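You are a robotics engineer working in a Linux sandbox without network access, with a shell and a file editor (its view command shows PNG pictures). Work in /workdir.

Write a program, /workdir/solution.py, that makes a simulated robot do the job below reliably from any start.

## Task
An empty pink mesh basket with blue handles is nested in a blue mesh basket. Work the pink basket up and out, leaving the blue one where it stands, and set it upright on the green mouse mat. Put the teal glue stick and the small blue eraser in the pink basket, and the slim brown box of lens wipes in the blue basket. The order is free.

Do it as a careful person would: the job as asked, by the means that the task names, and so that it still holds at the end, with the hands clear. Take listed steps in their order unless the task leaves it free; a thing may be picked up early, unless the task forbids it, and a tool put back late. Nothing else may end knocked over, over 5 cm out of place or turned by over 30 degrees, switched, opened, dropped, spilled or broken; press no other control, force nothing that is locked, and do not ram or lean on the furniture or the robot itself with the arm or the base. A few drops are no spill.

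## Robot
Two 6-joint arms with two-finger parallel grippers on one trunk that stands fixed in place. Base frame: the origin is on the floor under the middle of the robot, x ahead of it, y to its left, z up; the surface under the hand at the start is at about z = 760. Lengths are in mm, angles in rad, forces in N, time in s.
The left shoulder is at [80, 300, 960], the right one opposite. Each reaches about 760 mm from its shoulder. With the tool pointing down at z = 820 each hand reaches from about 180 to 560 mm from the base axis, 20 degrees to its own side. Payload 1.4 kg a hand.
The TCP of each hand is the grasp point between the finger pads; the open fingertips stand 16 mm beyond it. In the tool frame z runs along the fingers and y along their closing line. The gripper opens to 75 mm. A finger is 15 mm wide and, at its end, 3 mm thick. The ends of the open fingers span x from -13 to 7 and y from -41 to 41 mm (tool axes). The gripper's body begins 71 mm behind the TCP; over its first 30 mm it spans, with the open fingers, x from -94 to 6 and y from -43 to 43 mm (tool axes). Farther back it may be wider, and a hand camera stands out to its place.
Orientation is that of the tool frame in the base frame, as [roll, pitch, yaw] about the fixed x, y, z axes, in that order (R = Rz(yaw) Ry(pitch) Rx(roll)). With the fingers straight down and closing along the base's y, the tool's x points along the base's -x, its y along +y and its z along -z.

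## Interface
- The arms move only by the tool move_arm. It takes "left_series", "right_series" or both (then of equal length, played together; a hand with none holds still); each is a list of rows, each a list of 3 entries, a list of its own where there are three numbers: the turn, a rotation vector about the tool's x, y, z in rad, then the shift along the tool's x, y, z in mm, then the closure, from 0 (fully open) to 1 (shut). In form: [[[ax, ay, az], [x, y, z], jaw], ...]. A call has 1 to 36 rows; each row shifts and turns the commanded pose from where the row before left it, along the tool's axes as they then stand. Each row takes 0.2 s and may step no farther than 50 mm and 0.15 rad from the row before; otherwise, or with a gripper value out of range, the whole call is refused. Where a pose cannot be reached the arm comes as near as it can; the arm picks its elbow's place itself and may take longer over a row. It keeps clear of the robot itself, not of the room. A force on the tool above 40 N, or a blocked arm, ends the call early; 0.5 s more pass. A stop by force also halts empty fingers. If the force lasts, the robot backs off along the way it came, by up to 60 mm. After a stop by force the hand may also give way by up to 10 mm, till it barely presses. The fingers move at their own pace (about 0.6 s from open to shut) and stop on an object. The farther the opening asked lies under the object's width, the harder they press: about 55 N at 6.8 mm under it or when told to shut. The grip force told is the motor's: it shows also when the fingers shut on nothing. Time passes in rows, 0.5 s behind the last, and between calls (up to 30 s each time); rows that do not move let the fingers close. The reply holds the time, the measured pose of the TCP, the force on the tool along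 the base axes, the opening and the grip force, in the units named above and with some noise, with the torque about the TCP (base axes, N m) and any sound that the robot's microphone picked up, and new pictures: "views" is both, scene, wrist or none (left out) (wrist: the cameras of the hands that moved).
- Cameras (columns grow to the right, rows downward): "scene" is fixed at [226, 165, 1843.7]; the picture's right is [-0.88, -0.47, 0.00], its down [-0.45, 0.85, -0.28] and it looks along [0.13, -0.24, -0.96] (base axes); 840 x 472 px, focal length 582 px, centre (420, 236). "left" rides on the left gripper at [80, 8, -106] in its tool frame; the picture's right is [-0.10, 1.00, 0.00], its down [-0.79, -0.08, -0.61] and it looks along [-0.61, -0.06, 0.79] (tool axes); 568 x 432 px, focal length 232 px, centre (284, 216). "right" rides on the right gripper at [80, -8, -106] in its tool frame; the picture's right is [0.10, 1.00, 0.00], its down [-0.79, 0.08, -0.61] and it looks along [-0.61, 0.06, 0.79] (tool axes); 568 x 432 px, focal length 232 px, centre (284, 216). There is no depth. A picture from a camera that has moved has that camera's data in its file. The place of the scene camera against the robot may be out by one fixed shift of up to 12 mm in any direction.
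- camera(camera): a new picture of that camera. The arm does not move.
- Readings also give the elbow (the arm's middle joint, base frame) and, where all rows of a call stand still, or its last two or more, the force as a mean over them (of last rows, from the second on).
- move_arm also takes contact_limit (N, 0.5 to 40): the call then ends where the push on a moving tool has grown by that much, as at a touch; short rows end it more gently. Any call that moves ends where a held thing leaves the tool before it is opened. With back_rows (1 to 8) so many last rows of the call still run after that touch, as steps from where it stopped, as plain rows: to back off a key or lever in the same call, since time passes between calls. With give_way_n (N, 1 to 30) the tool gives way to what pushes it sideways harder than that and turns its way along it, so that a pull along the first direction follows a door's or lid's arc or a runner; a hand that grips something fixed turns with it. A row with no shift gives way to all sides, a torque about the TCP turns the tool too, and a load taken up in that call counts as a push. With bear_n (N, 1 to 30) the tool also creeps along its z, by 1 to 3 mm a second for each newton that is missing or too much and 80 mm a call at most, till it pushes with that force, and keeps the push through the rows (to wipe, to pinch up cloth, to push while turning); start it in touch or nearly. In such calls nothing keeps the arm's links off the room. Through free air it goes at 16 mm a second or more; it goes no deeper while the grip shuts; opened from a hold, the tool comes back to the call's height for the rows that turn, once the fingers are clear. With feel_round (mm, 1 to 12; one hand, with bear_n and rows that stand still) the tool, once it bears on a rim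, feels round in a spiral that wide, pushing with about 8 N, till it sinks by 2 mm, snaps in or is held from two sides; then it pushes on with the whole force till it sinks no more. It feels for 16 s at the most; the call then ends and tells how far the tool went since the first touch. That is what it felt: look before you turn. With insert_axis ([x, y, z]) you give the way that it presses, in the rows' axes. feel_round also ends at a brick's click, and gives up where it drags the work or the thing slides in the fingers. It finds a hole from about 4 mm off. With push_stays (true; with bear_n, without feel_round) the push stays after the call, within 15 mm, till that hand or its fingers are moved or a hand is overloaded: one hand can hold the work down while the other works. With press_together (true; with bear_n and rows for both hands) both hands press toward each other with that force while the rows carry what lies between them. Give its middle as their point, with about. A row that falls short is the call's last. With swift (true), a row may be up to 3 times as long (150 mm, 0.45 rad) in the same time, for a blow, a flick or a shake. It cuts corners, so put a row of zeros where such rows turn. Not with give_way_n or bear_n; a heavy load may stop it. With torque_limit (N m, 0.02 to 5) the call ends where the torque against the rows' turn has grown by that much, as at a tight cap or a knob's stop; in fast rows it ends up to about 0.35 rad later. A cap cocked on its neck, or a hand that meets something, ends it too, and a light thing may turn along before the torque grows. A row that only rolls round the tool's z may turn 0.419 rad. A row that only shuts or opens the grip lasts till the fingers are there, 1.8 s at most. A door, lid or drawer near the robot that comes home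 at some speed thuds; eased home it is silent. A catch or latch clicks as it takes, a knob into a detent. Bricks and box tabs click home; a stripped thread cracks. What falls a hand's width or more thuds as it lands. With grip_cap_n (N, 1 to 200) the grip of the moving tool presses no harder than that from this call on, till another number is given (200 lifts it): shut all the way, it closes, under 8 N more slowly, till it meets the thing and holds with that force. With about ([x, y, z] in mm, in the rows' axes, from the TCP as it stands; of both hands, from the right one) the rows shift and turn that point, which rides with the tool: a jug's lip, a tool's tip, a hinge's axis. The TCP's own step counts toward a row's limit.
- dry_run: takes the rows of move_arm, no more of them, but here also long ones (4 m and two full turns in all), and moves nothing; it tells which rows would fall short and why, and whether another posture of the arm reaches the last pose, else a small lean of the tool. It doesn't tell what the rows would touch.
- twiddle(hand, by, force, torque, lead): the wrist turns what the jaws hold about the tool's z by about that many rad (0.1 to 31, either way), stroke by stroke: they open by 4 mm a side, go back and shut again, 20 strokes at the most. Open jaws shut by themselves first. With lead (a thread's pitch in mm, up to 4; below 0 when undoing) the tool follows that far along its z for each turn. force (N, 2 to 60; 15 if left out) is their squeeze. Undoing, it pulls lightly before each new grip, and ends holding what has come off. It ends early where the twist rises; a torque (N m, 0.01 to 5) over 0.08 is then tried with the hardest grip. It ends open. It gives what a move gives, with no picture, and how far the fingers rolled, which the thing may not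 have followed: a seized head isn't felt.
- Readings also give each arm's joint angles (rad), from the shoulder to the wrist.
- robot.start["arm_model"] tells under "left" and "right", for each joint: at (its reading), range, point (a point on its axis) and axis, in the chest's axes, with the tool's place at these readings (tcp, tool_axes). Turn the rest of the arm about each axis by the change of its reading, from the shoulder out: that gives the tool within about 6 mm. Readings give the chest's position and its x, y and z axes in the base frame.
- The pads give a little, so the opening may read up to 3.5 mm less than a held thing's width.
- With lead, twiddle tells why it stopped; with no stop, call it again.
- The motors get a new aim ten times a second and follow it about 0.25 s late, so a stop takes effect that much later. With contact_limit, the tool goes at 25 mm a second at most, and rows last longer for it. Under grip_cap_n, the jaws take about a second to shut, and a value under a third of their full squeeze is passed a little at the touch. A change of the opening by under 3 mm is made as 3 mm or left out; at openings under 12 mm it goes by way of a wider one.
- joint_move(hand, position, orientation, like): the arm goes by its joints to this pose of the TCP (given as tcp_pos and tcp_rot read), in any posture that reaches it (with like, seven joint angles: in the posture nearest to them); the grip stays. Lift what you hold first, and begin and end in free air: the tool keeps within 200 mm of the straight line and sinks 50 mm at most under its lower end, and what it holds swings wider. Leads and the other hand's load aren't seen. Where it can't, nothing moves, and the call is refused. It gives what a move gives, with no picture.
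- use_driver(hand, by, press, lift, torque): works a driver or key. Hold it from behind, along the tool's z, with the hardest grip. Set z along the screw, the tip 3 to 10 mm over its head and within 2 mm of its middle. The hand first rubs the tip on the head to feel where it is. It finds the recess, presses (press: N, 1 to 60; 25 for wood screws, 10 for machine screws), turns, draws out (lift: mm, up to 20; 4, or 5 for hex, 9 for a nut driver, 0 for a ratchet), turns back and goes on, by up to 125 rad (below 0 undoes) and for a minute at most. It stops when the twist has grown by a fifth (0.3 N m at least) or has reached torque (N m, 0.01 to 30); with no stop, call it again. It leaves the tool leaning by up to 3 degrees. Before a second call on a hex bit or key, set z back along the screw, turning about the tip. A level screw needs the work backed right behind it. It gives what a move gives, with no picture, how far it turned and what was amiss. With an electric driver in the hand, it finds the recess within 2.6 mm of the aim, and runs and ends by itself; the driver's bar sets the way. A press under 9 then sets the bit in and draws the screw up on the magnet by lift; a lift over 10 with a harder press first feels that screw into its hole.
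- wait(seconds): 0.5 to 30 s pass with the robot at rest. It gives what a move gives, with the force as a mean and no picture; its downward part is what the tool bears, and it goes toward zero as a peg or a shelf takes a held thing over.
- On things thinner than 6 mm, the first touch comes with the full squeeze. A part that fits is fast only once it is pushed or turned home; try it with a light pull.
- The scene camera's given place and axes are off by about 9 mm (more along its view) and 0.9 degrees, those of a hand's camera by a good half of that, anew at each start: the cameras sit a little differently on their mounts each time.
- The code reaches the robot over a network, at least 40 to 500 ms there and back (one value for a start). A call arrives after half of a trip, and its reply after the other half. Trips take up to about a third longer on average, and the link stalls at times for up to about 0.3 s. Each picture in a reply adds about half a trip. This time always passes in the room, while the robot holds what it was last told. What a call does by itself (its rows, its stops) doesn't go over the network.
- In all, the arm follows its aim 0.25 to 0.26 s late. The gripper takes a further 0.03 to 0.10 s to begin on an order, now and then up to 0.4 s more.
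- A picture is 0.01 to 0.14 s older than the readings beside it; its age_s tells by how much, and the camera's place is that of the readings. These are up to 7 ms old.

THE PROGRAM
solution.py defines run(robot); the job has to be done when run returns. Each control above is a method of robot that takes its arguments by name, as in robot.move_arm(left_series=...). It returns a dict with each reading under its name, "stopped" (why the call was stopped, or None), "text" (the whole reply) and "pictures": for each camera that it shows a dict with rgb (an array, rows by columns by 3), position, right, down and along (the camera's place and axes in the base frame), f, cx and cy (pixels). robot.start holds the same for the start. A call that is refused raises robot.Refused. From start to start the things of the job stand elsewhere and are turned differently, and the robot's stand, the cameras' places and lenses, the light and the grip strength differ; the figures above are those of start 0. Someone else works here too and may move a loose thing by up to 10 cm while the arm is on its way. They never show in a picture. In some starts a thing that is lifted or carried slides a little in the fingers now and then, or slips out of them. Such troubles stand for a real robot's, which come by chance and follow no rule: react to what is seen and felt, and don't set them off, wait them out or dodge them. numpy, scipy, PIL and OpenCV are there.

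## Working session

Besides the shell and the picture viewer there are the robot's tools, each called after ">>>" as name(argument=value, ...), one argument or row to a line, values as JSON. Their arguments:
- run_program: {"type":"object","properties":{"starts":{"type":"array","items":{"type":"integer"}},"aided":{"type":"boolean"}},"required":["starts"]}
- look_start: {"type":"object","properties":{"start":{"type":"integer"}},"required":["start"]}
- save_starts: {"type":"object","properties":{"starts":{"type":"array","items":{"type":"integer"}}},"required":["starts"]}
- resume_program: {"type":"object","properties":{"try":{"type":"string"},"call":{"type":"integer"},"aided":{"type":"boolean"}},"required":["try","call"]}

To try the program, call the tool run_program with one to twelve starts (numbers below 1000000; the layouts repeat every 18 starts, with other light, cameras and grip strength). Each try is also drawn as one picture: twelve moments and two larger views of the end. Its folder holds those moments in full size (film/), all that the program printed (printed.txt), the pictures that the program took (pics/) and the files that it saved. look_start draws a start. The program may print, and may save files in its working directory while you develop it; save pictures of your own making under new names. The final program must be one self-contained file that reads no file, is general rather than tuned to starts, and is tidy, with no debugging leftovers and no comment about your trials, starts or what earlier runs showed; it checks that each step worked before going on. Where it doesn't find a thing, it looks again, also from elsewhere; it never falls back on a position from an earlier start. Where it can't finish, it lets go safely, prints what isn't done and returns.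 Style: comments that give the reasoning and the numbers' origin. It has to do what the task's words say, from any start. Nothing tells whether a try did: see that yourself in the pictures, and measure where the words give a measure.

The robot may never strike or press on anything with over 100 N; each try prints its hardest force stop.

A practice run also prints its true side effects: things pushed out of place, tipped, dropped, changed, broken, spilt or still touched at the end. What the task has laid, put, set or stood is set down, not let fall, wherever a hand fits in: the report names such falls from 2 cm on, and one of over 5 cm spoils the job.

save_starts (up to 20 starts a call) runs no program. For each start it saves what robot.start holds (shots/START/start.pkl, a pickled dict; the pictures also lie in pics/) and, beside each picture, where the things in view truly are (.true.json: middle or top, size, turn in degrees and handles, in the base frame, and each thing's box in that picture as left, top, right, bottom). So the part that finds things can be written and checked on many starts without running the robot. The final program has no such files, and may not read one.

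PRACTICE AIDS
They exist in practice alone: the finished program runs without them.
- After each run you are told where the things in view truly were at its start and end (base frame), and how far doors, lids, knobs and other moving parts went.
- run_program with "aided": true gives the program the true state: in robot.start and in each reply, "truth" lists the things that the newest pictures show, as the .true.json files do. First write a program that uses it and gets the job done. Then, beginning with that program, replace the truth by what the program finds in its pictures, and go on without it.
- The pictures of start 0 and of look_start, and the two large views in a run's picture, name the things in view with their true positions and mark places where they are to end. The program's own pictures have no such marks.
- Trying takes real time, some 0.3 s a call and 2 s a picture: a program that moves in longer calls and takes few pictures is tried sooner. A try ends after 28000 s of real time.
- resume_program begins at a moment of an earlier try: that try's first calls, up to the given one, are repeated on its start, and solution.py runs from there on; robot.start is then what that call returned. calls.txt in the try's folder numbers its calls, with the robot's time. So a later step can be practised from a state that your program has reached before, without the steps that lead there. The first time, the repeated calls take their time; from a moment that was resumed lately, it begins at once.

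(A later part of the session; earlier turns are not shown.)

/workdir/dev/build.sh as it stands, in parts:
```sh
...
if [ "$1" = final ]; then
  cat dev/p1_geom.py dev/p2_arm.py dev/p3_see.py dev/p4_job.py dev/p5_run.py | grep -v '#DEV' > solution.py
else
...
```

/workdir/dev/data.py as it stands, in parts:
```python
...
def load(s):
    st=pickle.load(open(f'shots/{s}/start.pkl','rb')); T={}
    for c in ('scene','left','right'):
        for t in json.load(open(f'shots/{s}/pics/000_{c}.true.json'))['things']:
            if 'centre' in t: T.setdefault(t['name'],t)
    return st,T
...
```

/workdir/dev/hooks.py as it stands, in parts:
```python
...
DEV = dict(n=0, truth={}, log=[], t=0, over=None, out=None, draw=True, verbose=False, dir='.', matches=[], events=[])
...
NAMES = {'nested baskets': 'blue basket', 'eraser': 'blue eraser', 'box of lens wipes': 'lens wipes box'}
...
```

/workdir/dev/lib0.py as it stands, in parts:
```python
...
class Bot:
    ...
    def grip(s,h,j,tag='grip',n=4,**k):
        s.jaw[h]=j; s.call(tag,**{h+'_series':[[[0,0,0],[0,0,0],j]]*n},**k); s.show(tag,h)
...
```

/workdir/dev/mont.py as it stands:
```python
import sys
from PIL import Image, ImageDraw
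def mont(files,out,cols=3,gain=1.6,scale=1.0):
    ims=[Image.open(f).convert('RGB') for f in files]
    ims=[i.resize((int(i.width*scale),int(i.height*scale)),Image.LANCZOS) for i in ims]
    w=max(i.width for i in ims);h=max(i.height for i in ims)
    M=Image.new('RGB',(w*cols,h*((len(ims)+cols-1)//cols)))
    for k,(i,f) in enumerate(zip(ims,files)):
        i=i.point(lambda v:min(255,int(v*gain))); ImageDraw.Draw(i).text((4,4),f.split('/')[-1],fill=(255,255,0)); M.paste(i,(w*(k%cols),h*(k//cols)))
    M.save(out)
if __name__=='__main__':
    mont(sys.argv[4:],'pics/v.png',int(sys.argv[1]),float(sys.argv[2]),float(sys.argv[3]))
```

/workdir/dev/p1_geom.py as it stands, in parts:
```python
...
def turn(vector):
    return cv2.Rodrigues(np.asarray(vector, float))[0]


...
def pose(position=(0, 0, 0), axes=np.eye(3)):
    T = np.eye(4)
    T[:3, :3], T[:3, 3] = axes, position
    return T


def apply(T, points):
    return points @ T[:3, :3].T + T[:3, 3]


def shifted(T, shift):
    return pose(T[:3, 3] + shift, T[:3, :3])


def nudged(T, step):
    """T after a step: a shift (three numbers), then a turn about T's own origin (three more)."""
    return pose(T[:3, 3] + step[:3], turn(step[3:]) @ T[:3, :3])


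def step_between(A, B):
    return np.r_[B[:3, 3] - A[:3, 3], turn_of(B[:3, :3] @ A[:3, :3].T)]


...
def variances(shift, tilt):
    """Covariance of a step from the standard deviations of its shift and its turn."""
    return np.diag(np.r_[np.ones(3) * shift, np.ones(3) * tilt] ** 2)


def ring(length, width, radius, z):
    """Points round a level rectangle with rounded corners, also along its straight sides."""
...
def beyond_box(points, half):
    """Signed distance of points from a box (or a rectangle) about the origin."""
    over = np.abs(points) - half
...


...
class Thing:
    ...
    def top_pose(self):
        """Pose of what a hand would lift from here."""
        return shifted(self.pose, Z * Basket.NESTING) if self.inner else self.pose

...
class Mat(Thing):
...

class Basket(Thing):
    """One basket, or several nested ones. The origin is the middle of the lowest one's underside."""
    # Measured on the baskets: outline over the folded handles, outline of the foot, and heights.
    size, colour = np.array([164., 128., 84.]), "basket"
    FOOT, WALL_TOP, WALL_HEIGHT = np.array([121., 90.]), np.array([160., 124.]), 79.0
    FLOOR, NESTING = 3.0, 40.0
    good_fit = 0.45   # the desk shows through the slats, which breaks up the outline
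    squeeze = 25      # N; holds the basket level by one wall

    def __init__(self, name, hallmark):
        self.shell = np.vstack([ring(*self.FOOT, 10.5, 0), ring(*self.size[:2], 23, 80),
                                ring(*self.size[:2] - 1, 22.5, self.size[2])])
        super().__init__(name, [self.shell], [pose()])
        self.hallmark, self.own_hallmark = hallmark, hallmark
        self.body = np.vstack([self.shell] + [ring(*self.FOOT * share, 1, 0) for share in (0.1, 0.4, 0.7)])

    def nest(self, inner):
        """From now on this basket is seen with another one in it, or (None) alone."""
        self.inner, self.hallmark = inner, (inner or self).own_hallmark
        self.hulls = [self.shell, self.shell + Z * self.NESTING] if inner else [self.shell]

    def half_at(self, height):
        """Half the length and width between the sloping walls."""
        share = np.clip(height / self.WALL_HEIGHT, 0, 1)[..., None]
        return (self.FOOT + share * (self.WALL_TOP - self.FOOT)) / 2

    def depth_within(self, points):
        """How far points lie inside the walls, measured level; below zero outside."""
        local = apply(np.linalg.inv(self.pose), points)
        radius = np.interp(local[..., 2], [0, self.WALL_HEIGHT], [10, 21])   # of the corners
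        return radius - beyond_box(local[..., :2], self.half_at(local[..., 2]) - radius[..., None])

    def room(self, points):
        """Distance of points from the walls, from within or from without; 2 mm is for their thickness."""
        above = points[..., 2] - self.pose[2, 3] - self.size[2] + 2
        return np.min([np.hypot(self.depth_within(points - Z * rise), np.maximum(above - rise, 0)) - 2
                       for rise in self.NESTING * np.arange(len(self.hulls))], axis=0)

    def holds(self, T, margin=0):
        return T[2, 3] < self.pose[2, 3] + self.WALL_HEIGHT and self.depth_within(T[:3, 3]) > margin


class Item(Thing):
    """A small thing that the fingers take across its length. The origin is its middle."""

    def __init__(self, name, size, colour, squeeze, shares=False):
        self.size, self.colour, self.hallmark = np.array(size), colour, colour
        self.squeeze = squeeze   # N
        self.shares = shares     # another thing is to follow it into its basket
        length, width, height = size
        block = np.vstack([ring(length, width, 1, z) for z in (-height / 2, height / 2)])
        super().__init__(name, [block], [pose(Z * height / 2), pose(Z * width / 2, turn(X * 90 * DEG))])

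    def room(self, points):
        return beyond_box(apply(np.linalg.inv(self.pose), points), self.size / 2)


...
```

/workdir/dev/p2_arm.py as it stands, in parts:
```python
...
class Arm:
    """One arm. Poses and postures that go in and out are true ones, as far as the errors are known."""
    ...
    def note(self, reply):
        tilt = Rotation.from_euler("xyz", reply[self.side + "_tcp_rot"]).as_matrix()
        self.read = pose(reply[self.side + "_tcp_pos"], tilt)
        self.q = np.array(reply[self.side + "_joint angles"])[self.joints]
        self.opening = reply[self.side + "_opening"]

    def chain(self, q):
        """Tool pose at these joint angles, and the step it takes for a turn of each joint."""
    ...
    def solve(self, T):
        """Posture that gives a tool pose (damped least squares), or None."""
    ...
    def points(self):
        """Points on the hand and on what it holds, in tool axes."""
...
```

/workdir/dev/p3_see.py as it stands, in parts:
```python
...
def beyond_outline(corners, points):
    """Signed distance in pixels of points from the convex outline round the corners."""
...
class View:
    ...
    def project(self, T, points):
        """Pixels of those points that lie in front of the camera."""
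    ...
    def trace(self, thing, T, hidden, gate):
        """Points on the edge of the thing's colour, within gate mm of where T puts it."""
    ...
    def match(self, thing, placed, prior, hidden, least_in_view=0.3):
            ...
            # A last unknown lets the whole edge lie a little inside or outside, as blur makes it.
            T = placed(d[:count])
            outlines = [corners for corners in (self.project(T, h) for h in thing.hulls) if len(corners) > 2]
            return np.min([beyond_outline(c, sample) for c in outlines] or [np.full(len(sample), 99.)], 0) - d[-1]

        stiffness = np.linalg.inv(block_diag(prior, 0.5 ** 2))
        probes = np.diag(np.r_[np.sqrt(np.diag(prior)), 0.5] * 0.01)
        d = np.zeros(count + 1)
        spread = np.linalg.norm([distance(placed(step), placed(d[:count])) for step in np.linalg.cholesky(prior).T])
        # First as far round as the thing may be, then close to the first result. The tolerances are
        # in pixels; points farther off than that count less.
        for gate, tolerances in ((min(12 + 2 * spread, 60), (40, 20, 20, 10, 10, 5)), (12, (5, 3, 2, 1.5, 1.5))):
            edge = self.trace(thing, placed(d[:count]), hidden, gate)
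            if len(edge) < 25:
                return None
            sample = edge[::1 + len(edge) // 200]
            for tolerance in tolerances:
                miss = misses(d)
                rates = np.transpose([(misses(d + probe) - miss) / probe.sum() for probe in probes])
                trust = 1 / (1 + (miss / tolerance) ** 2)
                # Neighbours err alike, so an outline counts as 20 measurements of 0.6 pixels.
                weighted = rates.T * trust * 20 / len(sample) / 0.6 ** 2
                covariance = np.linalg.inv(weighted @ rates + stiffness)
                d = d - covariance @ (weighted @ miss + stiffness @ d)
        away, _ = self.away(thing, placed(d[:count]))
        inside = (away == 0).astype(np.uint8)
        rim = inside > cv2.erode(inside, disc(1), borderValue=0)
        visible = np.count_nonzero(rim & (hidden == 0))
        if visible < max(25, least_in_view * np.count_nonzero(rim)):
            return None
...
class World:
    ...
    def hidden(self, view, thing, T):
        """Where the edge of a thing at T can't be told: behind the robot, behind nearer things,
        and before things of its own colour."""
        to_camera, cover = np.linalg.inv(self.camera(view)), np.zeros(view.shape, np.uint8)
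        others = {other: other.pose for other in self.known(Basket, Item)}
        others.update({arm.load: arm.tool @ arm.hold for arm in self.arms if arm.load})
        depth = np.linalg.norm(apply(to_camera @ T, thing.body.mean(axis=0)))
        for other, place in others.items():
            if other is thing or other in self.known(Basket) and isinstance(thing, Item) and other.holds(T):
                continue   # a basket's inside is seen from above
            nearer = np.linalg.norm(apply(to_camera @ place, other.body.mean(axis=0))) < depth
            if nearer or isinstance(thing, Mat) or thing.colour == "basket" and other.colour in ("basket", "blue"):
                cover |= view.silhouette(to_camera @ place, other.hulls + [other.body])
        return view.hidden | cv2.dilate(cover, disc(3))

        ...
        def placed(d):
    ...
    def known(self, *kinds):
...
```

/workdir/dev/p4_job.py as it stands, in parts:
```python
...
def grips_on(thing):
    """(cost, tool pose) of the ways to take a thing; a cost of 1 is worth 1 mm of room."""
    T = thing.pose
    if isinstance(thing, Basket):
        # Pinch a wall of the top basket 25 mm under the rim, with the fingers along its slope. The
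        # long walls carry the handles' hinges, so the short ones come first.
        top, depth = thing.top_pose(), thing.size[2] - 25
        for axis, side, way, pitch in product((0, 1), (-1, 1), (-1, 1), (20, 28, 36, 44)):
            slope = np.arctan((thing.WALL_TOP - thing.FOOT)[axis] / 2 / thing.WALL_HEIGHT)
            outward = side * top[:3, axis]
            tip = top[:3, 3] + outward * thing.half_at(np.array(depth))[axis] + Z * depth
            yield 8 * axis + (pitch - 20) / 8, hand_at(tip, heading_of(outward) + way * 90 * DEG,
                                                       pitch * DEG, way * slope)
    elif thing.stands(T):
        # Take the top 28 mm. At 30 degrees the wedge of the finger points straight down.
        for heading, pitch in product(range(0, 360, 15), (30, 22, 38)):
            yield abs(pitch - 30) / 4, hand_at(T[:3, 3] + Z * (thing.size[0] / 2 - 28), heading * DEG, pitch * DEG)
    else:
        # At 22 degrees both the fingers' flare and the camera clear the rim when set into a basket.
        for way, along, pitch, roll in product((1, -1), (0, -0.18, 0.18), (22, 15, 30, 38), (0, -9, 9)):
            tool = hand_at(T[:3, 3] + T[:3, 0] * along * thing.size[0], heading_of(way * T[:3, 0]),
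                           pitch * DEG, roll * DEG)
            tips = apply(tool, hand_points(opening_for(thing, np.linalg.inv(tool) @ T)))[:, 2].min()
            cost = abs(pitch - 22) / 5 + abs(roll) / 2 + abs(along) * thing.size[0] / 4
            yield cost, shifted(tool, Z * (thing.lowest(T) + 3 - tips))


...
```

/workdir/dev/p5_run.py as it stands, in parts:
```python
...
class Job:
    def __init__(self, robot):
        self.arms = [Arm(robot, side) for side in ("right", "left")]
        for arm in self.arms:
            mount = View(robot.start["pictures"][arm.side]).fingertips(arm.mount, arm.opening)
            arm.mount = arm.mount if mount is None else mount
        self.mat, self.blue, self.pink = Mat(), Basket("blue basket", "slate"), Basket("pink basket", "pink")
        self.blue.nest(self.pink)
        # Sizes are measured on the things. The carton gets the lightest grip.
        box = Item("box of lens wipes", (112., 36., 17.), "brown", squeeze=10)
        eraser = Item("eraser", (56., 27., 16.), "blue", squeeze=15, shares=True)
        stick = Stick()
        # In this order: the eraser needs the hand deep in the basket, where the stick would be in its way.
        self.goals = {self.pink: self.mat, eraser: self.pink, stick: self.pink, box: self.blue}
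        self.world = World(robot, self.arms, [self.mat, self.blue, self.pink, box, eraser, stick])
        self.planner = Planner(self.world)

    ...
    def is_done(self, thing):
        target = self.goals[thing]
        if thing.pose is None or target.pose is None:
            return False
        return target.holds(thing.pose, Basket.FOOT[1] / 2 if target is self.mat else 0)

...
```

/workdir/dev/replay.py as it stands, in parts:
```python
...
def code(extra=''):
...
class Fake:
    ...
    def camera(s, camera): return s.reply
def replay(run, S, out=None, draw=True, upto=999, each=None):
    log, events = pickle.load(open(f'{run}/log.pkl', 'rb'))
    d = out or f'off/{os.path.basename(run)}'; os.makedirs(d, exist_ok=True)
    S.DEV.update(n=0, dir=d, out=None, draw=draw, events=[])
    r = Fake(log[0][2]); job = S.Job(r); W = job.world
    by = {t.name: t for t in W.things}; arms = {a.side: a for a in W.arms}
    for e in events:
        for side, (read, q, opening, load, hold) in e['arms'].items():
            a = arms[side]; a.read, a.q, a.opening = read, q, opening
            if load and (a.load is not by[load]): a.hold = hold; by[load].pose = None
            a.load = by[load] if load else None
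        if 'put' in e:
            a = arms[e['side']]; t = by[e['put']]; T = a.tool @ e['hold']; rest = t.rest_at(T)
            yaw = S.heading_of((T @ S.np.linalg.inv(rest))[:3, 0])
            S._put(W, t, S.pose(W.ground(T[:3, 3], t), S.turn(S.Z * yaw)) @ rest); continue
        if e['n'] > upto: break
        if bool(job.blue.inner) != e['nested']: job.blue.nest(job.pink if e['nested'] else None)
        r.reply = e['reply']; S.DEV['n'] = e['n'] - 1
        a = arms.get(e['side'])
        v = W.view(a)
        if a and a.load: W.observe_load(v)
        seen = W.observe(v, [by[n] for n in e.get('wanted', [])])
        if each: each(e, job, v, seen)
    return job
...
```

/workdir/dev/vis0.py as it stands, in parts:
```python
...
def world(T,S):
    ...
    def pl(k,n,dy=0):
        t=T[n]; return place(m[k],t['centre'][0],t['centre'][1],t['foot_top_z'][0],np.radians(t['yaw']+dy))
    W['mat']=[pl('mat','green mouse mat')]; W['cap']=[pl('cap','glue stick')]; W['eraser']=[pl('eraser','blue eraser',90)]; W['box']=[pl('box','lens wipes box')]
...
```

```bash
cd /workdir && cat > dev/t19.py <<'E'
import sys; sys.path.insert(0,'dev')
from replay import *
import numpy as np, cv2
from scipy.optimize import least_squares
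from scipy.sparse import lil_matrix
np.set_printoptions(precision=1,suppress=True,linewidth=170)
S=code(); obs=pickle.load(open('off/obs.pkl','rb'))
keep=[2,3,6,7,8,10,12,24,25,28,30,31,32,35,39,41,42,46,50,54,62,64,74,86]
obs=[o for o in obs if o[0] in keep]
def hulls(p,kind):
    wl,ww,wr,rw,rr,z0,z1=p[6:13]
    def one(fl,fw,fr): return [np.vstack([S.ring(fl,fw,fr,0),S.ring(wl,ww,wr,z0)]),
       np.vstack([S.ring(162,rw-4,rr-2,z0),S.ring(166,rw,rr,z1-3),S.ring(166-2,rw-2,rr-1,z1-.7),S.ring(166-6,rw-6,rr-3,z1)])]
    b,k=one(*p[:3]),one(*p[3:6])
    return b+[a+S.Z*40 for a in k] if kind=='n' else b if kind=='b' else k
def kind(o): return 'n' if o[2] else o[1][0]
def res(o,H,d):
    T=S.nudged(o[4],d[:6]); out=[]
    for h in H:
        P=S.apply(T,h); P=P[P[:,2]>10]; out.append(S.beyond_outline(o[6]+o[5]*P[:,:2]/P[:,2:],o[3]))
    return np.min(out,0)
p0=np.array([122,89,10,116,79,10,157,120,20,128,24,76,85.]); N=len(p0)
sc=np.r_[1,1,1,.01,.01,.01]
def allres(x):
    H={n:hulls(x[:N],n) for n in 'nbp'}
    return np.concatenate([res(o,H[kind(o)],x[N+6*i:N+6+6*i]) for i,o in enumerate(obs)]+[(x[:N]-p0)/5])
x=np.r_[p0,np.zeros(6*len(obs))]; n=len(allres(x)); sp=lil_matrix((n,len(x))); sp[:,:N]=1; k=0
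for i,o in enumerate(obs): sp[k:k+len(o[3]),N+6*i:N+6+6*i]=1; k+=len(o[3])
for fs in (4,2,1):
    x=least_squares(allres,x,jac_sparsity=sp,loss='cauchy',f_scale=fs,x_scale=np.r_[np.ones(N),np.tile(sc,len(obs))],max_nfev=40).x
print(x[:N]); H={n:hulls(x[:N],n) for n in 'nbp'}
log,events=pickle.load(open('runs/008_start0/log.pkl','rb')); ims=[]
for i,o in enumerate(obs):
    d=x[N+6*i:N+6+6*i]; e=res(o,H[kind(o)],d); print(o[0],o[1][:4],len(e),'in1.5 %.2f'%np.mean(abs(e)<1.5),'med %.2f'%np.median(abs(e)),d[:3],d[3:6]/S.DEG)
    if o[0] not in (7,10,28,41): continue
    rgb=[e for e in events if e.get('n')==o[0]][0]['reply']['pictures']; rgb=list(rgb.values())[0]['rgb']
    K=2.; im=cv2.resize(np.clip(rgb*1.5,0,255).astype(np.uint8),None,fx=K,fy=K,interpolation=cv2.INTER_CUBIC)
    T=S.nudged(o[4],d)
    for h in H[kind(o)]:
        P=S.apply(T,h); c=o[6]+o[5]*P[:,:2]/P[:,2:]
        cv2.polylines(im,[cv2.convexHull(((c*K-.5)*16).astype(np.int32))],True,(255,255,0),1,cv2.LINE_AA,4)
    for u,v in (o[3]*K).astype(int): cv2.circle(im,(u,v),1,(255,0,0),-1)
    x0=int(np.clip(o[3][:,0].mean()*K-350,0,im.shape[1]-700)); y0=int(max(0,o[3][:,1].min()*K-20))
    ims.append(im[y0:y0+430,x0:x0+700])
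cv2.imwrite('pics/v.png',np.vstack([np.hstack(ims[k:k+2]) for k in (0,2)])[...,::-1])
E
python3 dev/t19.py
```

```text
[127.7  90.2   9.4 123.6  78.5   9.1 157.4 119.4  20.3 128.1  24.7  76.3  85.3]
2 blue 206 in1.5 0.80 med 0.52 [-0.2 -0.2  1.2] [-1.  -0.1 -0.2]
3 blue 245 in1.5 0.83 med 0.45 [-0.  -0.3  0.8] [-0.8  0.  -0.5]
6 pink 256 in1.5 0.45 med 2.71 [ 2.3 -3.2 -1.4] [-1.2 -1.6  0.6]
7 pink 219 in1.5 0.81 med 0.41 [ 0.4 -2.8 -3.4] [-0.3 -1.3  0.1]
8 pink 305 in1.5 0.32 med 5.02 [ 3.7 -4.3  1.8] [-1.5 -0.   1.5]
10 pink 239 in1.5 0.69 med 0.50 [ 0.5 -2.5 -1.5] [-0.5 -0.9  0.4]
12 pink 207 in1.5 0.65 med 0.79 [ 0.4 -2.  -2.3] [-0.8 -1.   0.7]
24 blue 92 in1.5 0.88 med 0.22 [ 0.6 -0.  -1.8] [-0.8 -1.   0.3]
25 blue 105 in1.5 0.74 med 0.31 [ 1.6 -0.6 -1.4] [ 0.3 -1.2 -0.1]
28 pink 190 in1.5 0.89 med 0.27 [ 0.4 -3.  -1.1] [-0.1  0.1 -0.6]
30 pink 204 in1.5 0.86 med 0.38 [ 0.7 -3.2 -0.8] [0.7 1.1 0.1]
39 pink 122 in1.5 0.93 med 0.22 [ 0.2 -0.7  1.5] [-0.5  0.  -0.4]
41 pink 241 in1.5 0.71 med 0.48 [ 0.3 -2.5 -2.3] [-0.2 -0.  -0.1]
46 blue 156 in1.5 0.88 med 0.23 [-0.3  0.3 -0.3] [ 0.  -0.2 -0.2]
54 blue 166 in1.5 0.89 med 0.35 [-0.6  0.3 -0.4] [-0.1 -0.3 -0.5]
62 blue 150 in1.5 0.88 med 0.21 [-0.6 -0.3 -0.2] [ 0.2 -0.3 -0.4]
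64 blue 146 in1.5 0.88 med 0.21 [-0.3 -0.1 -0.3] [ 0.1 -0.1 -0.2]
74 blue 159 in1.5 0.89 med 0.27 [-0.6 -0.1 -0.4] [ 0.1 -0.3 -0.5]
86 blue 162 in1.5 0.88 med 0.34 [-0.3  0.2 -0.4] [-0.  -0.1 -0.4]
```

View /workdir/pics/v.png

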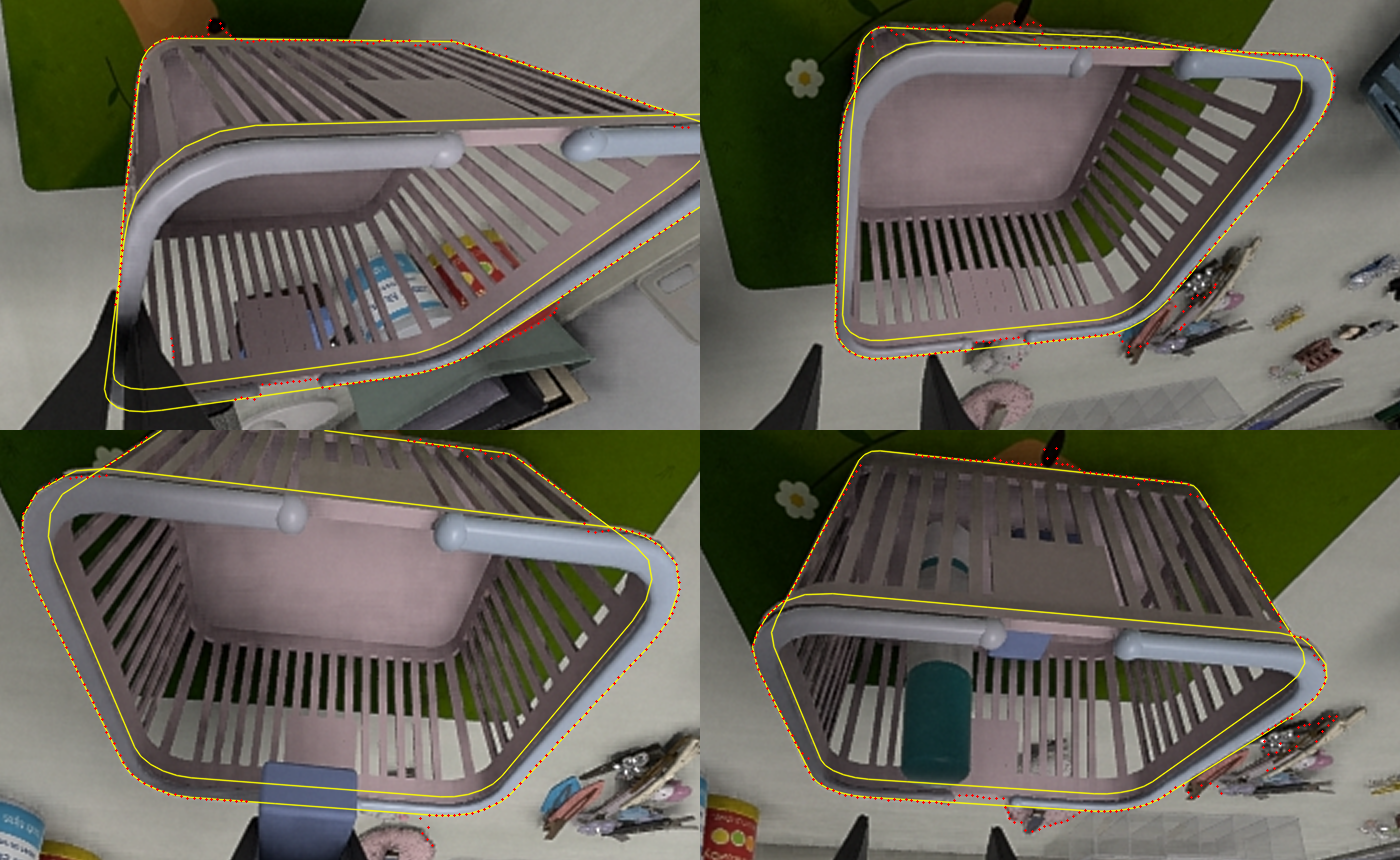

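```bash
cd /workdir
python3 - <<'E'
p='dev/p1_geom.py'; s=open(p).read()
a=s.index('class Basket(Thing):'); b=s.index('class Item(Thing):')
s=s[:a]+'''class Basket(Thing):
    """A basket, alone or with another nested in it. The origin is the middle of its underside."""
    # Measured on the baskets: over the folded handles, and between the middles of their 6 mm bars.
    size, RIM = np.array([166., 128., 85.]), np.array([160., 122.])
    FLOOR, WALL_HEIGHT, NESTING = 3.0, 79.0, 40.0
    colour = "basket"
    good_fit = 0.5   # the desk shows through the slats, which breaks up the outline
    squeeze = 25     # N; holds the basket level by one wall

    def __init__(self, name, hallmark, foot):
        self.foot = np.array(foot)
        walls = np.vstack([ring(*self.foot, 9.3, 0), ring(157.4, 119.4, 20, 76)])
        rim = np.vstack([ring(*self.size[:2] - 2 * inset, 24.7 - inset, z)
                         for inset, z in ((2, 76), (0, 82), (1.5, self.size[2]))])
        super().__init__(name, [walls, rim], [pose()])
        self.hallmark = self.own_hallmark = hallmark
        self.body = np.vstack([self.body] + [ring(*self.foot * share, 1, 0) for share in (0.1, 0.4, 0.7)])

    def nest(self, inner):
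        """From now on this basket is seen with another one in it, or (None) alone."""
        self.inner, self.hallmark = inner, (inner or self).own_hallmark
        self.hulls = self.hulls[:2] + ([hull + Z * self.NESTING for hull in inner.hulls] if inner else [])

    def half_at(self, height):
        """Half the length and width between the middles of the sloping walls."""
        share = np.clip(height / self.WALL_HEIGHT, 0, 1)[..., None]
        return ((1 - share) * (self.foot - 2.5) + share * self.RIM) / 2

    def depth_within(self, points):
        """How far points lie inside the walls, measured level; below zero outside."""
        local = apply(np.linalg.inv(self.pose), points)
        radius = np.interp(local[..., 2], [0, self.WALL_HEIGHT], [8, 21])   # of the corners
        return radius - beyond_box(local[..., :2], self.half_at(local[..., 2]) - radius[..., None])

    def room(self, points):
        """Distance of points from the walls, from within or from without; 3 mm is half the rim's width."""
        above = points[..., 2] - self.pose[2, 3] - self.size[2] + 3
        return np.min([np.hypot(self.depth_within(points - Z * rise), np.maximum(above - rise, 0)) - 3
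                       for rise in ([0, self.NESTING] if self.inner else [0])], axis=0)

    def holds(self, T, margin=0):
        return T[2, 3] < self.pose[2, 3] + self.WALL_HEIGHT and self.depth_within(T[:3, 3]) > margin


'''+s[b:]
open(p,'w').write(s)
p='dev/p4_job.py'; s=open(p).read()
s=s.replace('''        top, depth = thing.top_pose(), thing.size[2] - 25
''','''        top, basket, depth = thing.top_pose(), thing.inner or thing, thing.size[2] - 25
''').replace("np.arctan((thing.WALL_TOP - thing.FOOT)[axis] / 2 / thing.WALL_HEIGHT)","np.arctan((basket.RIM - basket.foot)[axis] / 2 / basket.WALL_HEIGHT)").replace("outward * thing.half_at(np.array(depth))","outward * basket.half_at(np.array(depth))")
open(p,'w').write(s)
p='dev/p5_run.py'; s=open(p).read()
s=s.replace('''        self.mat, self.blue, self.pink = Mat(), Basket("blue basket", "slate"), Basket("pink basket", "pink")
        self.blue.nest(self.pink)
        # Sizes are measured on the things. The carton gets the lightest grip.
''','''        # Sizes are measured on the things. The carton gets the lightest grip.
        self.mat = Mat()
        self.blue = Basket("blue basket", "slate", foot=(128., 89.))
        self.pink = Basket("pink basket", "pink", foot=(123., 78.5))
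        self.blue.nest(self.pink)
''').replace("Basket.FOOT[1] / 2 if","thing.foot[1] / 2 if")
open(p,'w').write(s)
p='dev/p3_see.py'; s=open(p).read()
s=s.replace('''        spread = np.linalg.norm(''','''        # An edge is found to 0.6 pixels, and the shapes are right to 0.5 mm.
        blur = np.hypot(0.6, 0.5 * self.f / np.linalg.norm(placed(d[:count])[:3, 3]))
        spread = np.linalg.norm(''')
s=s.replace('''The tolerances are
        # in pixels; points farther off than that count less.''','''The tolerances are
        # multiples of the blur; points farther off than that count less.''')
s=s.replace("(40, 20, 20, 10, 10, 5)), (12, (5, 3, 2, 1.5, 1.5))","(50, 25, 25, 12, 12, 6)), (12, (6, 4, 3, 2.2, 2.2))")
s=s.replace("trust = 1 / (1 + (miss / tolerance) ** 2)","trust = 1 / (1 + (miss / blur / tolerance) ** 2)")
s=s.replace('''counts as 20 measurements of 0.6 pixels.
                weighted = rates.T * trust * 20 / len(sample) / 0.6 ** 2''','''counts as 20 measurements.
                weighted = rates.T * trust * 20 / len(sample) / blur ** 2''')
s=s.replace('other.colour in ("basket", "blue")','other.colour != "teal"')
open(p,'w').write(s)
E
python3 dev/replay.py runs/008_start0; cut -c1-200 off/008_start0/dev.txt | grep -v 'V1[2-9]\|V2[0-3]' | head -64
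```

```text
  V1 scene: gree q0.97/1.0 [ 572 -282  760]; blue q0.92/1.0 [518  -1 760]; box  q0.86/1.0 e[30 1 0]1d; eras q0.85/1.0 e[30 -2 0]-0d; glue q0.87/1.0 e[29 -2 0] 
  V2 right: gree q0.97/0.5 e[20 1 -1]-0d; blue q0.75/0.8 e[15 2 0]1d; box  q0.93/0.4 e[18 4 0]1d 
  V3 right: gree q0.96/0.7 e[17 2 -1]0d; blue q0.79/0.9 e[12 2 0]1d; box  q0.80/0.3 e[12 6 0]1d 
    load pink basket q 0.55 [2.5 1.5 1. ] [-1.   0.6  2.8] tilt 3 e[ 8 -15 -6]-2d tilt4
      fit green mouse mat q 0.84 maha 33.4 [-2.8  7.9  3.9] [ 1.5  0.2 -0.3] [-4.5 -5.7] -0.4
  V6 right: gree q0.98/0.4 e[ 16 -16 -1]0d; blue q0.30/0.5 NO; pink q0.55/0.8 NO 
    load pink basket q 0.81 [ 3.7 -0.1 -1.2] [-0.7  0.7  1.3] tilt 2 e[ 8 -4 8]-0d tilt1
  V7 right: gree q0.98/0.4 e[11 -6 -1]-1d; pink q0.81/0.8 NO; glue q0.95/1.0 e[ 8 -4 0] 
    load pink basket q 0.49 [-6.7  2.7  5.1] [-1.  -4.   1.5] tilt 4 e[ 8 -11 -6]-2d tilt2
  V8 right: gree q0.99/0.4 e[ 9 -8 -1]-1d; blue q0.26/0.5 NO; pink q0.49/0.8 NO 
  V10 right: gree q0.33/0.7 NO; blue q0.94/0.5 [498   0 760]; pink q0.70/1.0 e[ 2 -12 0]-0d 
  V11 scene: gree q0.94/0.7 [ 545 -285  760]; blue q0.98/1.0 [495  -1 760]; pink q0.75/1.0 e[ 4 -7 0]1d; box  q0.87/1.0 e[12 1 0]-0d; eras q0.84/1.0 e[ 4 -2 0]-1d; glue q0.90/1.0 e[ 2 -3 0] 
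  V24 right: gree q0.96/0.7 e[-2 -4 -1]-1d; blue q0.83/0.6 e[ 5 -2 0]-1d; pink q0.48/0.8 NO; eras q0.91/1.0 e[-1 0 0]-2d; glue q0.90/0.5 e[-3 -4 0] 
  V25 right: gree q0.98/0.6 e[-2 -4 -1]-1d; blue q0.86/0.6 e[ 5 -2 0]-2d; pink q0.37/0.6 NO; eras q0.90/0.9 e[-1 0 0]-2d; glue q0.92/0.4 e[-3 -3 0] 
    load eraser q 0.91 [ 1.4 -0.6  4.8] [0.2 1.  0.5] tilt 1 e[ 2 -9 -2]-1d tilt1
  V28 right: pink q0.83/0.8 e[-2 -7 0]-1d; eras q0.91/0.8 NO 
  V30 right: blue q0.70/0.5 [493   0 760]; pink q0.81/0.8 e[-4 -6 0]-1d; eras q0.75/1.0 e[ 6 -7 0]-1d 
  V31 right: gree q0.96/0.7 e[-4 -6 -1]-1d; blue q0.77/0.9 e[ 3 -2 0]-1d; pink q0.74/0.7 e[-5 -6 0]-0d; glue q0.95/1.0 e[-5 -4 0] 
  V32 right: gree q0.98/0.7 e[-5 -7 -1]-1d; blue q0.68/0.7 e[ 2 -3 0]-1d; pink q0.75/0.6 e[-5 -6 0]-1d; glue q0.94/1.0 e[-5 -4 0] 
      fit eraser q 0.80 maha 22.3 [-1.1 -0.2 -0.4] [-0.  -0.1  0. ] [-6.4 -0.2] -0.3
      fit glue stick q 0.86 maha 24.1 [ 0.8  0.9 -1.4] [-0.1  0.  -0. ] [-4.8 -1.6] -0.2
  V34 scene: gree q0.96/0.7 [ 536 -286  760]; blue q0.99/1.0 [489  -1 760]; pink q0.74/1.0 e[-3 -6 0]-1d; box  q0.86/1.0 e[8 0 0]-1d; eras q0.80/1.0 e[-1 -7 0]-1d; glue q0.86/1.0 e[-5 -3 0] 
  V35 right: gree q1.00/0.7 e[-4 -6 -1]-1d; blue q0.76/0.8 e[ 2 -2 0]-1d; pink q0.79/0.8 e[-4 -6 0]-1d; glue q0.94/1.0 e[-6 -4 0] 
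  V36 right: gree q0.99/0.7 e[-5 -6 -1]-1d; blue q0.65/0.7 e[ 1 -2 0]-1d; pink q0.69/0.7 e[-4 -6 0]-1d; glue q0.93/1.0 e[-6 -4 0] 
    load glue stick q 0.71 [ 0.8 -0.3  3.4] [ 0.6  9.8 -0.4] tilt 9 e[-5 -4 -4] tilt1
  V39 right: blue q0.84/0.5 [490  -1 760]; pink q0.91/0.6 e[-5 -7 0]-0d; eras q0.96/1.0 e[-4 -7 0]-1d; glue q0.71/0.7 NO 
  V41 right: pink q0.76/1.0 e[-5 -7 0]-1d; eras q0.22/1.0 NO; glue q0.92/1.0 e[-4 -7 0] 
  V42 left: blue q0.89/0.6 e[ 2 -2 0]-0d; pink q0.46/0.4 NO; box  q0.82/0.9 e[ 7 -2 0]-0d 
  V43 left: blue q0.78/0.4 e[ 2 -1 0]-0d; box  q0.94/0.7 e[ 6 -2 0]-0d 
    load box of lens wipes q 0.82 [ 0.2 -0.5 -1. ] [-0.3  1.5  0. ] tilt 3 e[ 3 -2 7]-1d tilt1
  V46 left: blue q0.82/0.7 e[ 3 -3 0]-1d; pink q0.77/0.4 e[-4 -8 0]-1d; box  q0.82/0.7 NO 
    load box of lens wipes q 0.75 [ 8.4  0.4 11.5] [ 0.1 17.8 -0.4] tilt 17 e[ 6 0 -17]-1d tilt2
  V47 left: blue q0.75/0.6 e[ 3 -3 0]-1d; box  q0.75/0.8 NO 
  V49 left: blue q0.60/0.6 e[ 3 -4 0]-2d; box  q0.94/0.8 e[8 0 0]-2d 
  V50 left: blue q0.70/0.6 e[ 3 -4 0]-1d; box  q0.92/1.0 e[10 -1 0]-2d 
  V51 left: blue q0.80/0.6 e[ 3 -4 0]-1d; box  q0.82/0.9 e[ 9 -1 0]-2d 
    load box of lens wipes q 0.74 [12.9  0.7 17.8] [-0.9 27.6 -1.2] tilt 28 e[ 6 3 -17]1d tilt2
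  V54 left: gree q0.73/0.3 [ 535 -289  760]; blue q0.86/0.7 e[ 4 -4 0]-1d; pink q0.77/0.4 e[ -3 -11 0]-2d; box  q0.74/0.8 NO 
    load box of lens wipes q 0.70 [4.1 0.4 5.1] [-0.5  5.4 -0.7] tilt 4 e[ 15 0 -26]0d tilt27
  V55 left: blue q0.58/0.6 e[ 5 -4 0]-1d; box  q0.70/0.9 NO 
  V57 left: blue q0.51/0.6 e[ 5 -5 0]-1d; box  q0.94/0.7 e[ 8 -1 0]-1d 
  V58 left: blue q0.70/0.6 e[ 4 -5 0]-1d; box  q0.92/1.0 e[10 -2 0]-1d 
  V59 left: blue q0.71/0.6 e[ 4 -5 0]-1d; box  q0.86/0.9 e[10 -2 0]-1d 
    load box of lens wipes q 0.89 [ 2.8 -0.5  9. ] [-0.1  3.  -0. ] tilt 3 e[ 4 -6 1]-1d tilt3
  V62 left: blue q0.87/0.6 e[ 5 -5 0]-1d; pink q0.81/0.5 e[ -2 -13 0]-3d; box  q0.89/0.8 NO 
    load box of lens wipes q 0.87 [-0.4 -0.1  1.3] [-0.   0.1  0. ] tilt 0 e[ 5 -6 -2]-1d
  V64 left: blue q0.90/0.6 e[ 5 -4 0]-1d; pink q0.86/0.4 e[ -1 -13 0]-3d; box  q0.87/0.8 NO 
    load box of lens wipes q 0.86 [1.4 0.  2.1] [-0.1  1.9  0. ] tilt 2 e[ 4 -7 -2]-1d tilt2
  V66 left: blue q0.86/0.7 e[ 5 -4 0]-1d; pink q0.84/0.5 e[ -1 -14 0]-3d; box  q0.86/0.8 NO 
    load box of lens wipes q 0.81 [11.3  0.7 12.8] [-0.4 21.  -0.5] tilt 21 e[ 8 -1 -16]0d tilt2
  V67 left: blue q0.76/0.6 e[ 5 -4 0]-1d; box  q0.81/0.9 NO 
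  V69 left: blue q0.53/0.6 e[ 5 -5 0]-1d; box  q0.92/0.7 e[10 -1 0]-1d 
  V70 left: blue q0.71/0.6 e[ 5 -5 0]-1d; box  q0.93/1.0 e[11 -2 0]-1d 
  V71 left: blue q0.79/0.6 e[ 5 -5 0]-1d; box  q0.88/0.9 e[11 -2 0]-2d 
    load box of lens wipes q 0.88 [ 1.4 -0.4  6.7] [-0.2  2.3 -0.2] tilt 5 e[ 6 -6 0]-2d tilt5
  V74 left: blue q0.87/0.7 e[ 5 -5 0]-1d; pink q0.84/0.4 e[ -1 -15 0]-4d; box  q0.88/0.7 NO 
    load box of lens wipes q 0.85 [-0.5 -0.2  0.8] [-0.1 -0.2  0.1] tilt 1 e[ 6 -6 -2]-1d
  V76 left: blue q0.87/0.7 e[ 6 -4 0]-1d; pink q0.84/0.4 e[ -1 -15 0]-4d; box  q0.85/0.8 NO 
    load box of lens wipes q 0.92 [-0.2  0.1  0.2] [ 0.1 -0.1 -0. ] tilt 4 e[ 6 -6 -2]-1d tilt3
  V78 left: blue q0.87/0.6 e[ 6 -4 0]-1d; pink q0.85/0.4 e[ 0 -15 0]-4d; box  q0.92/0.8 NO 
    load box of lens wipes q 0.80 [ 7.3  0.4 10.1] [-0.  15.8 -0.4] tilt 16 e[ 11 -1 -15]-1d
  V79 left: blue q0.72/0.6 e[ 7 -4 0]-1d; box  q0.80/0.8 NO 
  V81 left: blue q0.57/0.6 e[ 7 -5 0]-1d; box  q0.94/0.8 e[11 -1 0]-1d 
  V82 left: blue q0.69/0.6 e[ 6 -4 0]-1d; box  q0.92/1.0 e[13 -2 0]-1d 
```

```bash
cd /workdir && cat > dev/t20.py <<'E'
# true camera pose per hand view (things at their true places) -> off/camerr_<run>.pkl
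import sys; sys.path.insert(0,'dev')
from replay import *
import numpy as np, cv2
from scipy.optimize import least_squares
np.set_printoptions(precision=1,suppress=True,linewidth=170)
S=code()
def true_pose(t,e):
    tr=e.get(S.NAMES.get(t.name,t.name))
    if not tr or tr['tilt']: return None
    c=np.array(tr['centre'],float); R=S.turn(S.Z*(tr['yaw']+(90 if t.name=='eraser' else 0))*S.DEG)
    if isinstance(t,S.Basket): return S.pose([c[0],c[1],tr['foot_top_z'][0]],R)
    if isinstance(t,S.Mat): return S.pose([c[0],c[1],760],R)
    if isinstance(t,S.Stick): return S.pose([c[0],c[1],tr['foot_top_z'][0]])@t.rests[0]
    return S.pose(c,R)
for run in sys.argv[1:]:
    out=[]; known={}
    def each(e,job,v,seen):
        known.update(S.DEV['truth'])
        if not e['side']: return
        best={}
        for m in S.DEV['matches']:
            if m[0] in seen and (m[0] not in best or m[3]>best[m[0]][3]): best[m[0]]=m
        items=[(t,m[1][::3],true_pose(t,known)) for t,m in best.items()]
        items=[i for i in items if i[2] is not None]
        if not any(isinstance(i[0],(S.Basket,S.Mat)) for i in items): return
        C0=job.world.camera(v); t,_,P=items[0]; C0=S.shifted(C0,(P[:3,3]-t.pose[:3,3])*[1,1,0])
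        def res(d):
            C=np.linalg.inv(S.nudged(C0,d))
            return np.concatenate([np.min([S.beyond_outline(v.project(C@P,h),edge) for h in t.hulls],0) for t,edge,P in items]+[d/[20,20,20,.05,.05,.05]])
        d=np.zeros(6)
        for fs in (5,1): r=least_squares(res,d,loss='cauchy',f_scale=fs,x_scale=[1,1,1,.01,.01,.01]); d=r.x
        cov=np.linalg.inv(r.jac.T@r.jac)*len(r.fun)/30
        out.append(dict(n=e['n'],side=e['side'],C=S.nudged(C0,d),cov=cov,q=v.arm.q,read=v.arm.read,t=e['reply']['t'] if 't' in e['reply'] else None,load=v.arm.load and v.arm.load.name,k=len(items),mount=v.arm.mount))
    replay(run,S,each=each,draw=False)
    log,events=pickle.load(open(f'{run}/log.pkl','rb'))
    hist={'left':[], 'right':[]}; at={}
    for name,k,rep in log:
        if name=='camera':
            for e in events:
                if e.get('reply') is rep: at[e['n']]={s:list(h) for s,h in hist.items()}
        else:
            for s in hist:
                if s+'_joint angles' in rep: hist[s].append(np.array(rep[s+'_joint angles']))
    for o in out: o['hist']=np.array(at[o['n']][o['side']])
    pickle.dump((log[0][2],out),open(f'off/camerr_{os.path.basename(run)}.pkl','wb'))
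    for o in out[:30]: print(o['n'],o['side'][0],o['k'],o['read'][:3,3],S.step_between(o['read'],o['C']@np.linalg.inv(o['mount']))*[1,1,1,57.3,57.3,57.3],np.sqrt(np.diag(o['cov']))*[1,1,1,57.3,57.3,57.3])
E
python3 dev/t20.py runs/008_start0
```

```text
2 r 3 [491.9 -98.6 977.6] [ 1.8 -6.8 -8.9 -4.   3.2  2.4] [1.3 1.7 1.5 0.2 0.3 0.2]
3 r 3 [486.6 -72.2 929.4] [  1.2  -8.6 -11.3  -4.1   2.3   2. ] [1.2 1.1 1.2 0.3 0.4 0.2]
6 r 1 [ 549.8 -346.5  979.5] [-128.6   -3.   -17.4    0.1  -15.5    4.4] [5.8 6.  8.7 1.2 1.3 0.4]
7 r 2 [ 467.4 -289.3  963.7] [-0.1  1.5 -6.9 -2.6  6.1  2.4] [4.4 4.9 2.6 0.6 0.9 0.6]
8 r 1 [ 548.  -359.5  978.7] [-9.1  4.6 -9.2 -1.   3.8  2.3] [12.9  9.2  7.   1.7  2.   0.5]
10 r 2 [ 546.3 -364.   914. ] [ 1.2  8.6 -4.  -3.   6.2  3. ] [1.4 1.  2.2 0.4 0.5 0.2]
12 r 2 [ 523.6 -374.7  950.5] [ 1.3  8.3 -3.6 -2.7  5.7  2.5] [2.9 1.3 3.  0.4 0.7 0.3]
14 r 3 [ 514.9 -384.   948.3] [-1.1  6.2 -8.5 -0.8  4.6  2.3] [3.1 1.6 2.3 0.3 0.7 0.3]
16 r 2 [ 513.8 -387.7  949.2] [ 0.3  7.8 -5.5 -1.7  5.1  2.5] [3.2 1.6 4.4 0.6 0.9 0.3]
18 r 3 [ 512.5 -385.6  946.2] [-2.2  6.5 -8.6 -0.7  4.4  2.1] [3.1 1.6 2.3 0.3 0.7 0.3]
20 r 3 [ 513.  -383.5  946. ] [-0.6  6.3 -8.7 -0.7  4.5  2.3] [3.4 1.6 2.5 0.3 0.7 0.3]
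22 r 3 [ 513.2 -383.6  944. ] [-1.5  6.6 -8.6 -0.8  4.6  2.2] [3.  1.5 2.2 0.3 0.7 0.3]
24 r 4 [ 337.3 -179.   891.5] [  1.7 -10.3  -3.8  -4.9   3.4   2.7] [1.  1.9 2.3 0.3 0.5 0.3]
25 r 4 [ 367.7 -174.9  838.1] [ 0.7 -8.1 -5.  -4.7  3.5  2.9] [0.6 1.3 1.4 0.2 0.3 0.3]
28 r 1 [ 544.9 -288.9  914.1] [ -0.3   4.1 -11.2  -2.4   5.    2.2] [0.7 2.  0.8 0.4 0.3 0.4]
30 r 3 [ 544.4 -267.7  913.4] [ -0.4   1.6 -12.7  -2.5   4.9   2.6] [0.9 0.9 1.  0.3 0.4 0.2]
31 r 4 [ 358.3 -311.6  950.1] [ -1.7   2.7 -11.6  -2.1   4.6   1.9] [1.6 1.5 2.8 0.2 0.5 0.2]
32 r 4 [ 385.2 -317.4  904.5] [ -1.    3.6 -11.4  -2.    4.7   1.9] [1.1 1.  1.8 0.2 0.4 0.2]
35 r 4 [ 353.6 -330.3  952.8] [ -2.    2.8 -11.   -1.7   4.9   1.7] [1.6 1.5 2.7 0.2 0.5 0.2]
36 r 4 [ 384.1 -320.   905.1] [ -1.1   2.3 -10.8  -1.9   4.7   1.8] [1.1 0.9 1.7 0.2 0.3 0.2]
39 r 3 [ 531.  -315.   984.4] [  2.6   2.  -11.4  -2.3   5.8   2.4] [2.7 2.  2.3 0.6 0.7 0.3]
41 r 2 [ 513.  -307.8  914.9] [  1.4   2.8 -15.7  -2.4   4.8   1.4] [1.1 2.2 1.5 0.4 0.5 0.6]
42 l 2 [508.9 249.5 903.8] [ 0.7  4.1  2.2  2.8 -1.9 -0.8] [8.2 2.4 7.5 1.1 2.  0.5]
43 l 2 [505.6 228.1 831.2] [ 1.2  0.5  4.   3.7 -2.9 -1. ] [4.4 1.2 5.  1.  1.6 0.4]
46 l 2 [483.9   8.4 895.9] [ 0.3 -5.5 -3.8  0.8 -3.7 -0.9] [1.8 0.7 0.7 0.3 0.7 0.2]
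47 l 1 [477.7 302.7 900.2] [-11.2   8.    7.7   2.6  -1.4   0.4] [14.3  6.6 11.5  1.5  1.5  2.2]
49 l 2 [475.9 299.7 895. ] [-1.9 -0.6  7.   2.9 -2.1  1. ] [3.7 1.7 3.8 0.3 1.1 0.4]
50 l 2 [449.4 296.9 904.4] [-2.8 -0.2  2.9  3.1 -3.3  0.3] [2.9 2.3 4.1 0.5 1.  0.3]
51 l 2 [474.9 297.4 823.3] [-2.1 -1.2  4.   3.6 -3.7 -0.1] [2.2 1.2 2.6 0.4 1.1 0.2]
54 l 3 [487.3  11.5 899. ] [-0.1 -5.7 -3.5  1.1 -4.1 -0.7] [1.4 0.8 0.7 0.3 0.5 0.2]
```

```bash
cd /workdir && cat > dev/t21.py <<'E'
import sys; sys.path.insert(0,'dev')
from replay import *
import numpy as np
from scipy.optimize import least_squares
np.set_printoptions(precision=1,suppress=True,linewidth=170)
S=code(); D=S.DEG
for f in sys.argv[1:]:
  start,out=pickle.load(open(f,'rb'))
  for side in ('right','left'):
    arm=S.Arm(Fake(start),side); O=[o for o in out if o['side']==side and np.sqrt(np.trace(o['cov'][:3,:3]))<12]
    for o in O:
        h=o['hist'][:,arm.joints]; s=np.zeros(6)
        for a,b in zip(h,h[1:]): s=np.clip(s+(b-a)/(.5*D),-1,1)
        o['s']=s
    for model in ('a','ab','as','ag','abg'):
        def err(x,o):
            q=o['q']; off=x[:6].copy()
            if 'b' in model: off+=x[12:18]*(q-arm.home_q)
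            if 's' in model: off+=x[18:24]*o['s']
            if 'g' in model: off+=x[24:30]*(arm.chain(q)[1][2]-arm.chain(arm.home_q)[1][2])/300
            T=S.nudged(o['read'],S.step_between(arm.chain(q)[0],arm.chain(q+off)[0]))
            return S.step_between(T@S.nudged(np.eye(4),x[6:12])@o['mount'],o['C'])
        pri=np.r_[[3*D]*6,2,2,2,[.5*D]*3,[.05]*6,[.5*D]*6,[1*D]*6]
        def res(x): return np.concatenate([np.linalg.solve(np.linalg.cholesky(o['cov']+S.variances(.7,.15*D)),err(x,o)) for o in O]+[x/pri])
        r=least_squares(res,np.zeros(30),x_scale=pri); x=r.x
        print(side,model,len(O),'chi2 %.0f'%(2*r.cost),'off',x[:6]/D,'mnt',x[6:9],x[9:12]/D,*(['gain%',x[12:18]*100] if 'b' in model else []),*(['play',x[18:24]/D] if 's' in model else []),*(['sag',x[24:30]/D] if 'g' in model else []))
E
python3 dev/t21.py off/camerr_008_start0.pkl
```

```text
right a 20 chi2 454 off [ 0.4  1.5 -1.1  3.9  1.5 -2.3] mnt [-8.4  5.9  5.1] [-0.3  0.4 -0.4]
right ab 20 chi2 233 off [ 1.   3.1 -3.2  4.4  2.2 -1.8] mnt [-3.9  2.2 -0.4] [-0.7  0.1 -0.2] gain% [-3.4 -3.1 -0.1 -0.2 -1.4 -1.6]
right as 20 chi2 377 off [ 0.6  1.6 -1.5  4.3  1.8 -2.2] mnt [-7.4  5.8  6. ] [-0.6  0.4 -0.4] play [-0.2 -0.1  0.1  0.  -0.2 -0.2]
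right ag 20 chi2 375 off [ 0.7  2.4 -2.7  4.8  1.8 -2.2] mnt [-8.2  4.   4.6] [-0.5  0.1 -0.3] sag [ 0.   1.2 -2.   0.7 -1.1  0.1]
right abg 20 chi2 217 off [ 1.   2.8 -3.6  4.7  2.  -1.8] mnt [-3.4  2.   0.2] [-0.6  0.3 -0.1] gain% [-3.4 -3.2  0.5  0.4 -0.4 -1.8] sag [ 0.  -0.8 -0.7  0.4 -1.4  0.2]
left a 23 chi2 312 off [ 1.7 -0.3  1.7 -2.6  3.9  0.2] mnt [-0.7  1.2 -4.5] [ 0.6 -1.9 -0.1]
left ab 23 chi2 86 off [ 1.  -2.1  2.8 -3.5  2.5 -0.4] mnt [ 2.7 -1.   0.6] [-0.7 -0.1  0.1] gain% [ 1.7  2.  -0.8 -1.1  0.3 -0.6]
left as 23 chi2 255 off [ 1.8 -0.3  1.8 -2.6  3.8  0.1] mnt [-1.4  1.4 -5.5] [ 0.3 -2.1 -0.1] play [-0.2  0.2  0.   0.1 -0.3 -0.1]
left ag 23 chi2 134 off [ 1.3 -3.5  3.6 -3.2  2.8 -0.3] mnt [0.6 0.8 2.3] [-0.6 -0.4 -0. ] sag [-0.  -3.   0.7 -0.   1.5  0. ]
left abg 23 chi2 80 off [ 0.9 -2.7  3.  -3.4  2.5 -0.5] mnt [ 2.8 -1.3  1. ] [-0.8  0.1  0.1] gain% [ 1.7  2.7  0.5  0.4  0.5 -0.5] sag [-0.  -0.9 -0.7  0.3  0.4  0. ]
```

```bash
cd /workdir
python3 dev/mont.py 3 1.0 1.0 off/008_start0/v{006,008,024,025,039,042}.jpg
```

```text
(no output)
```

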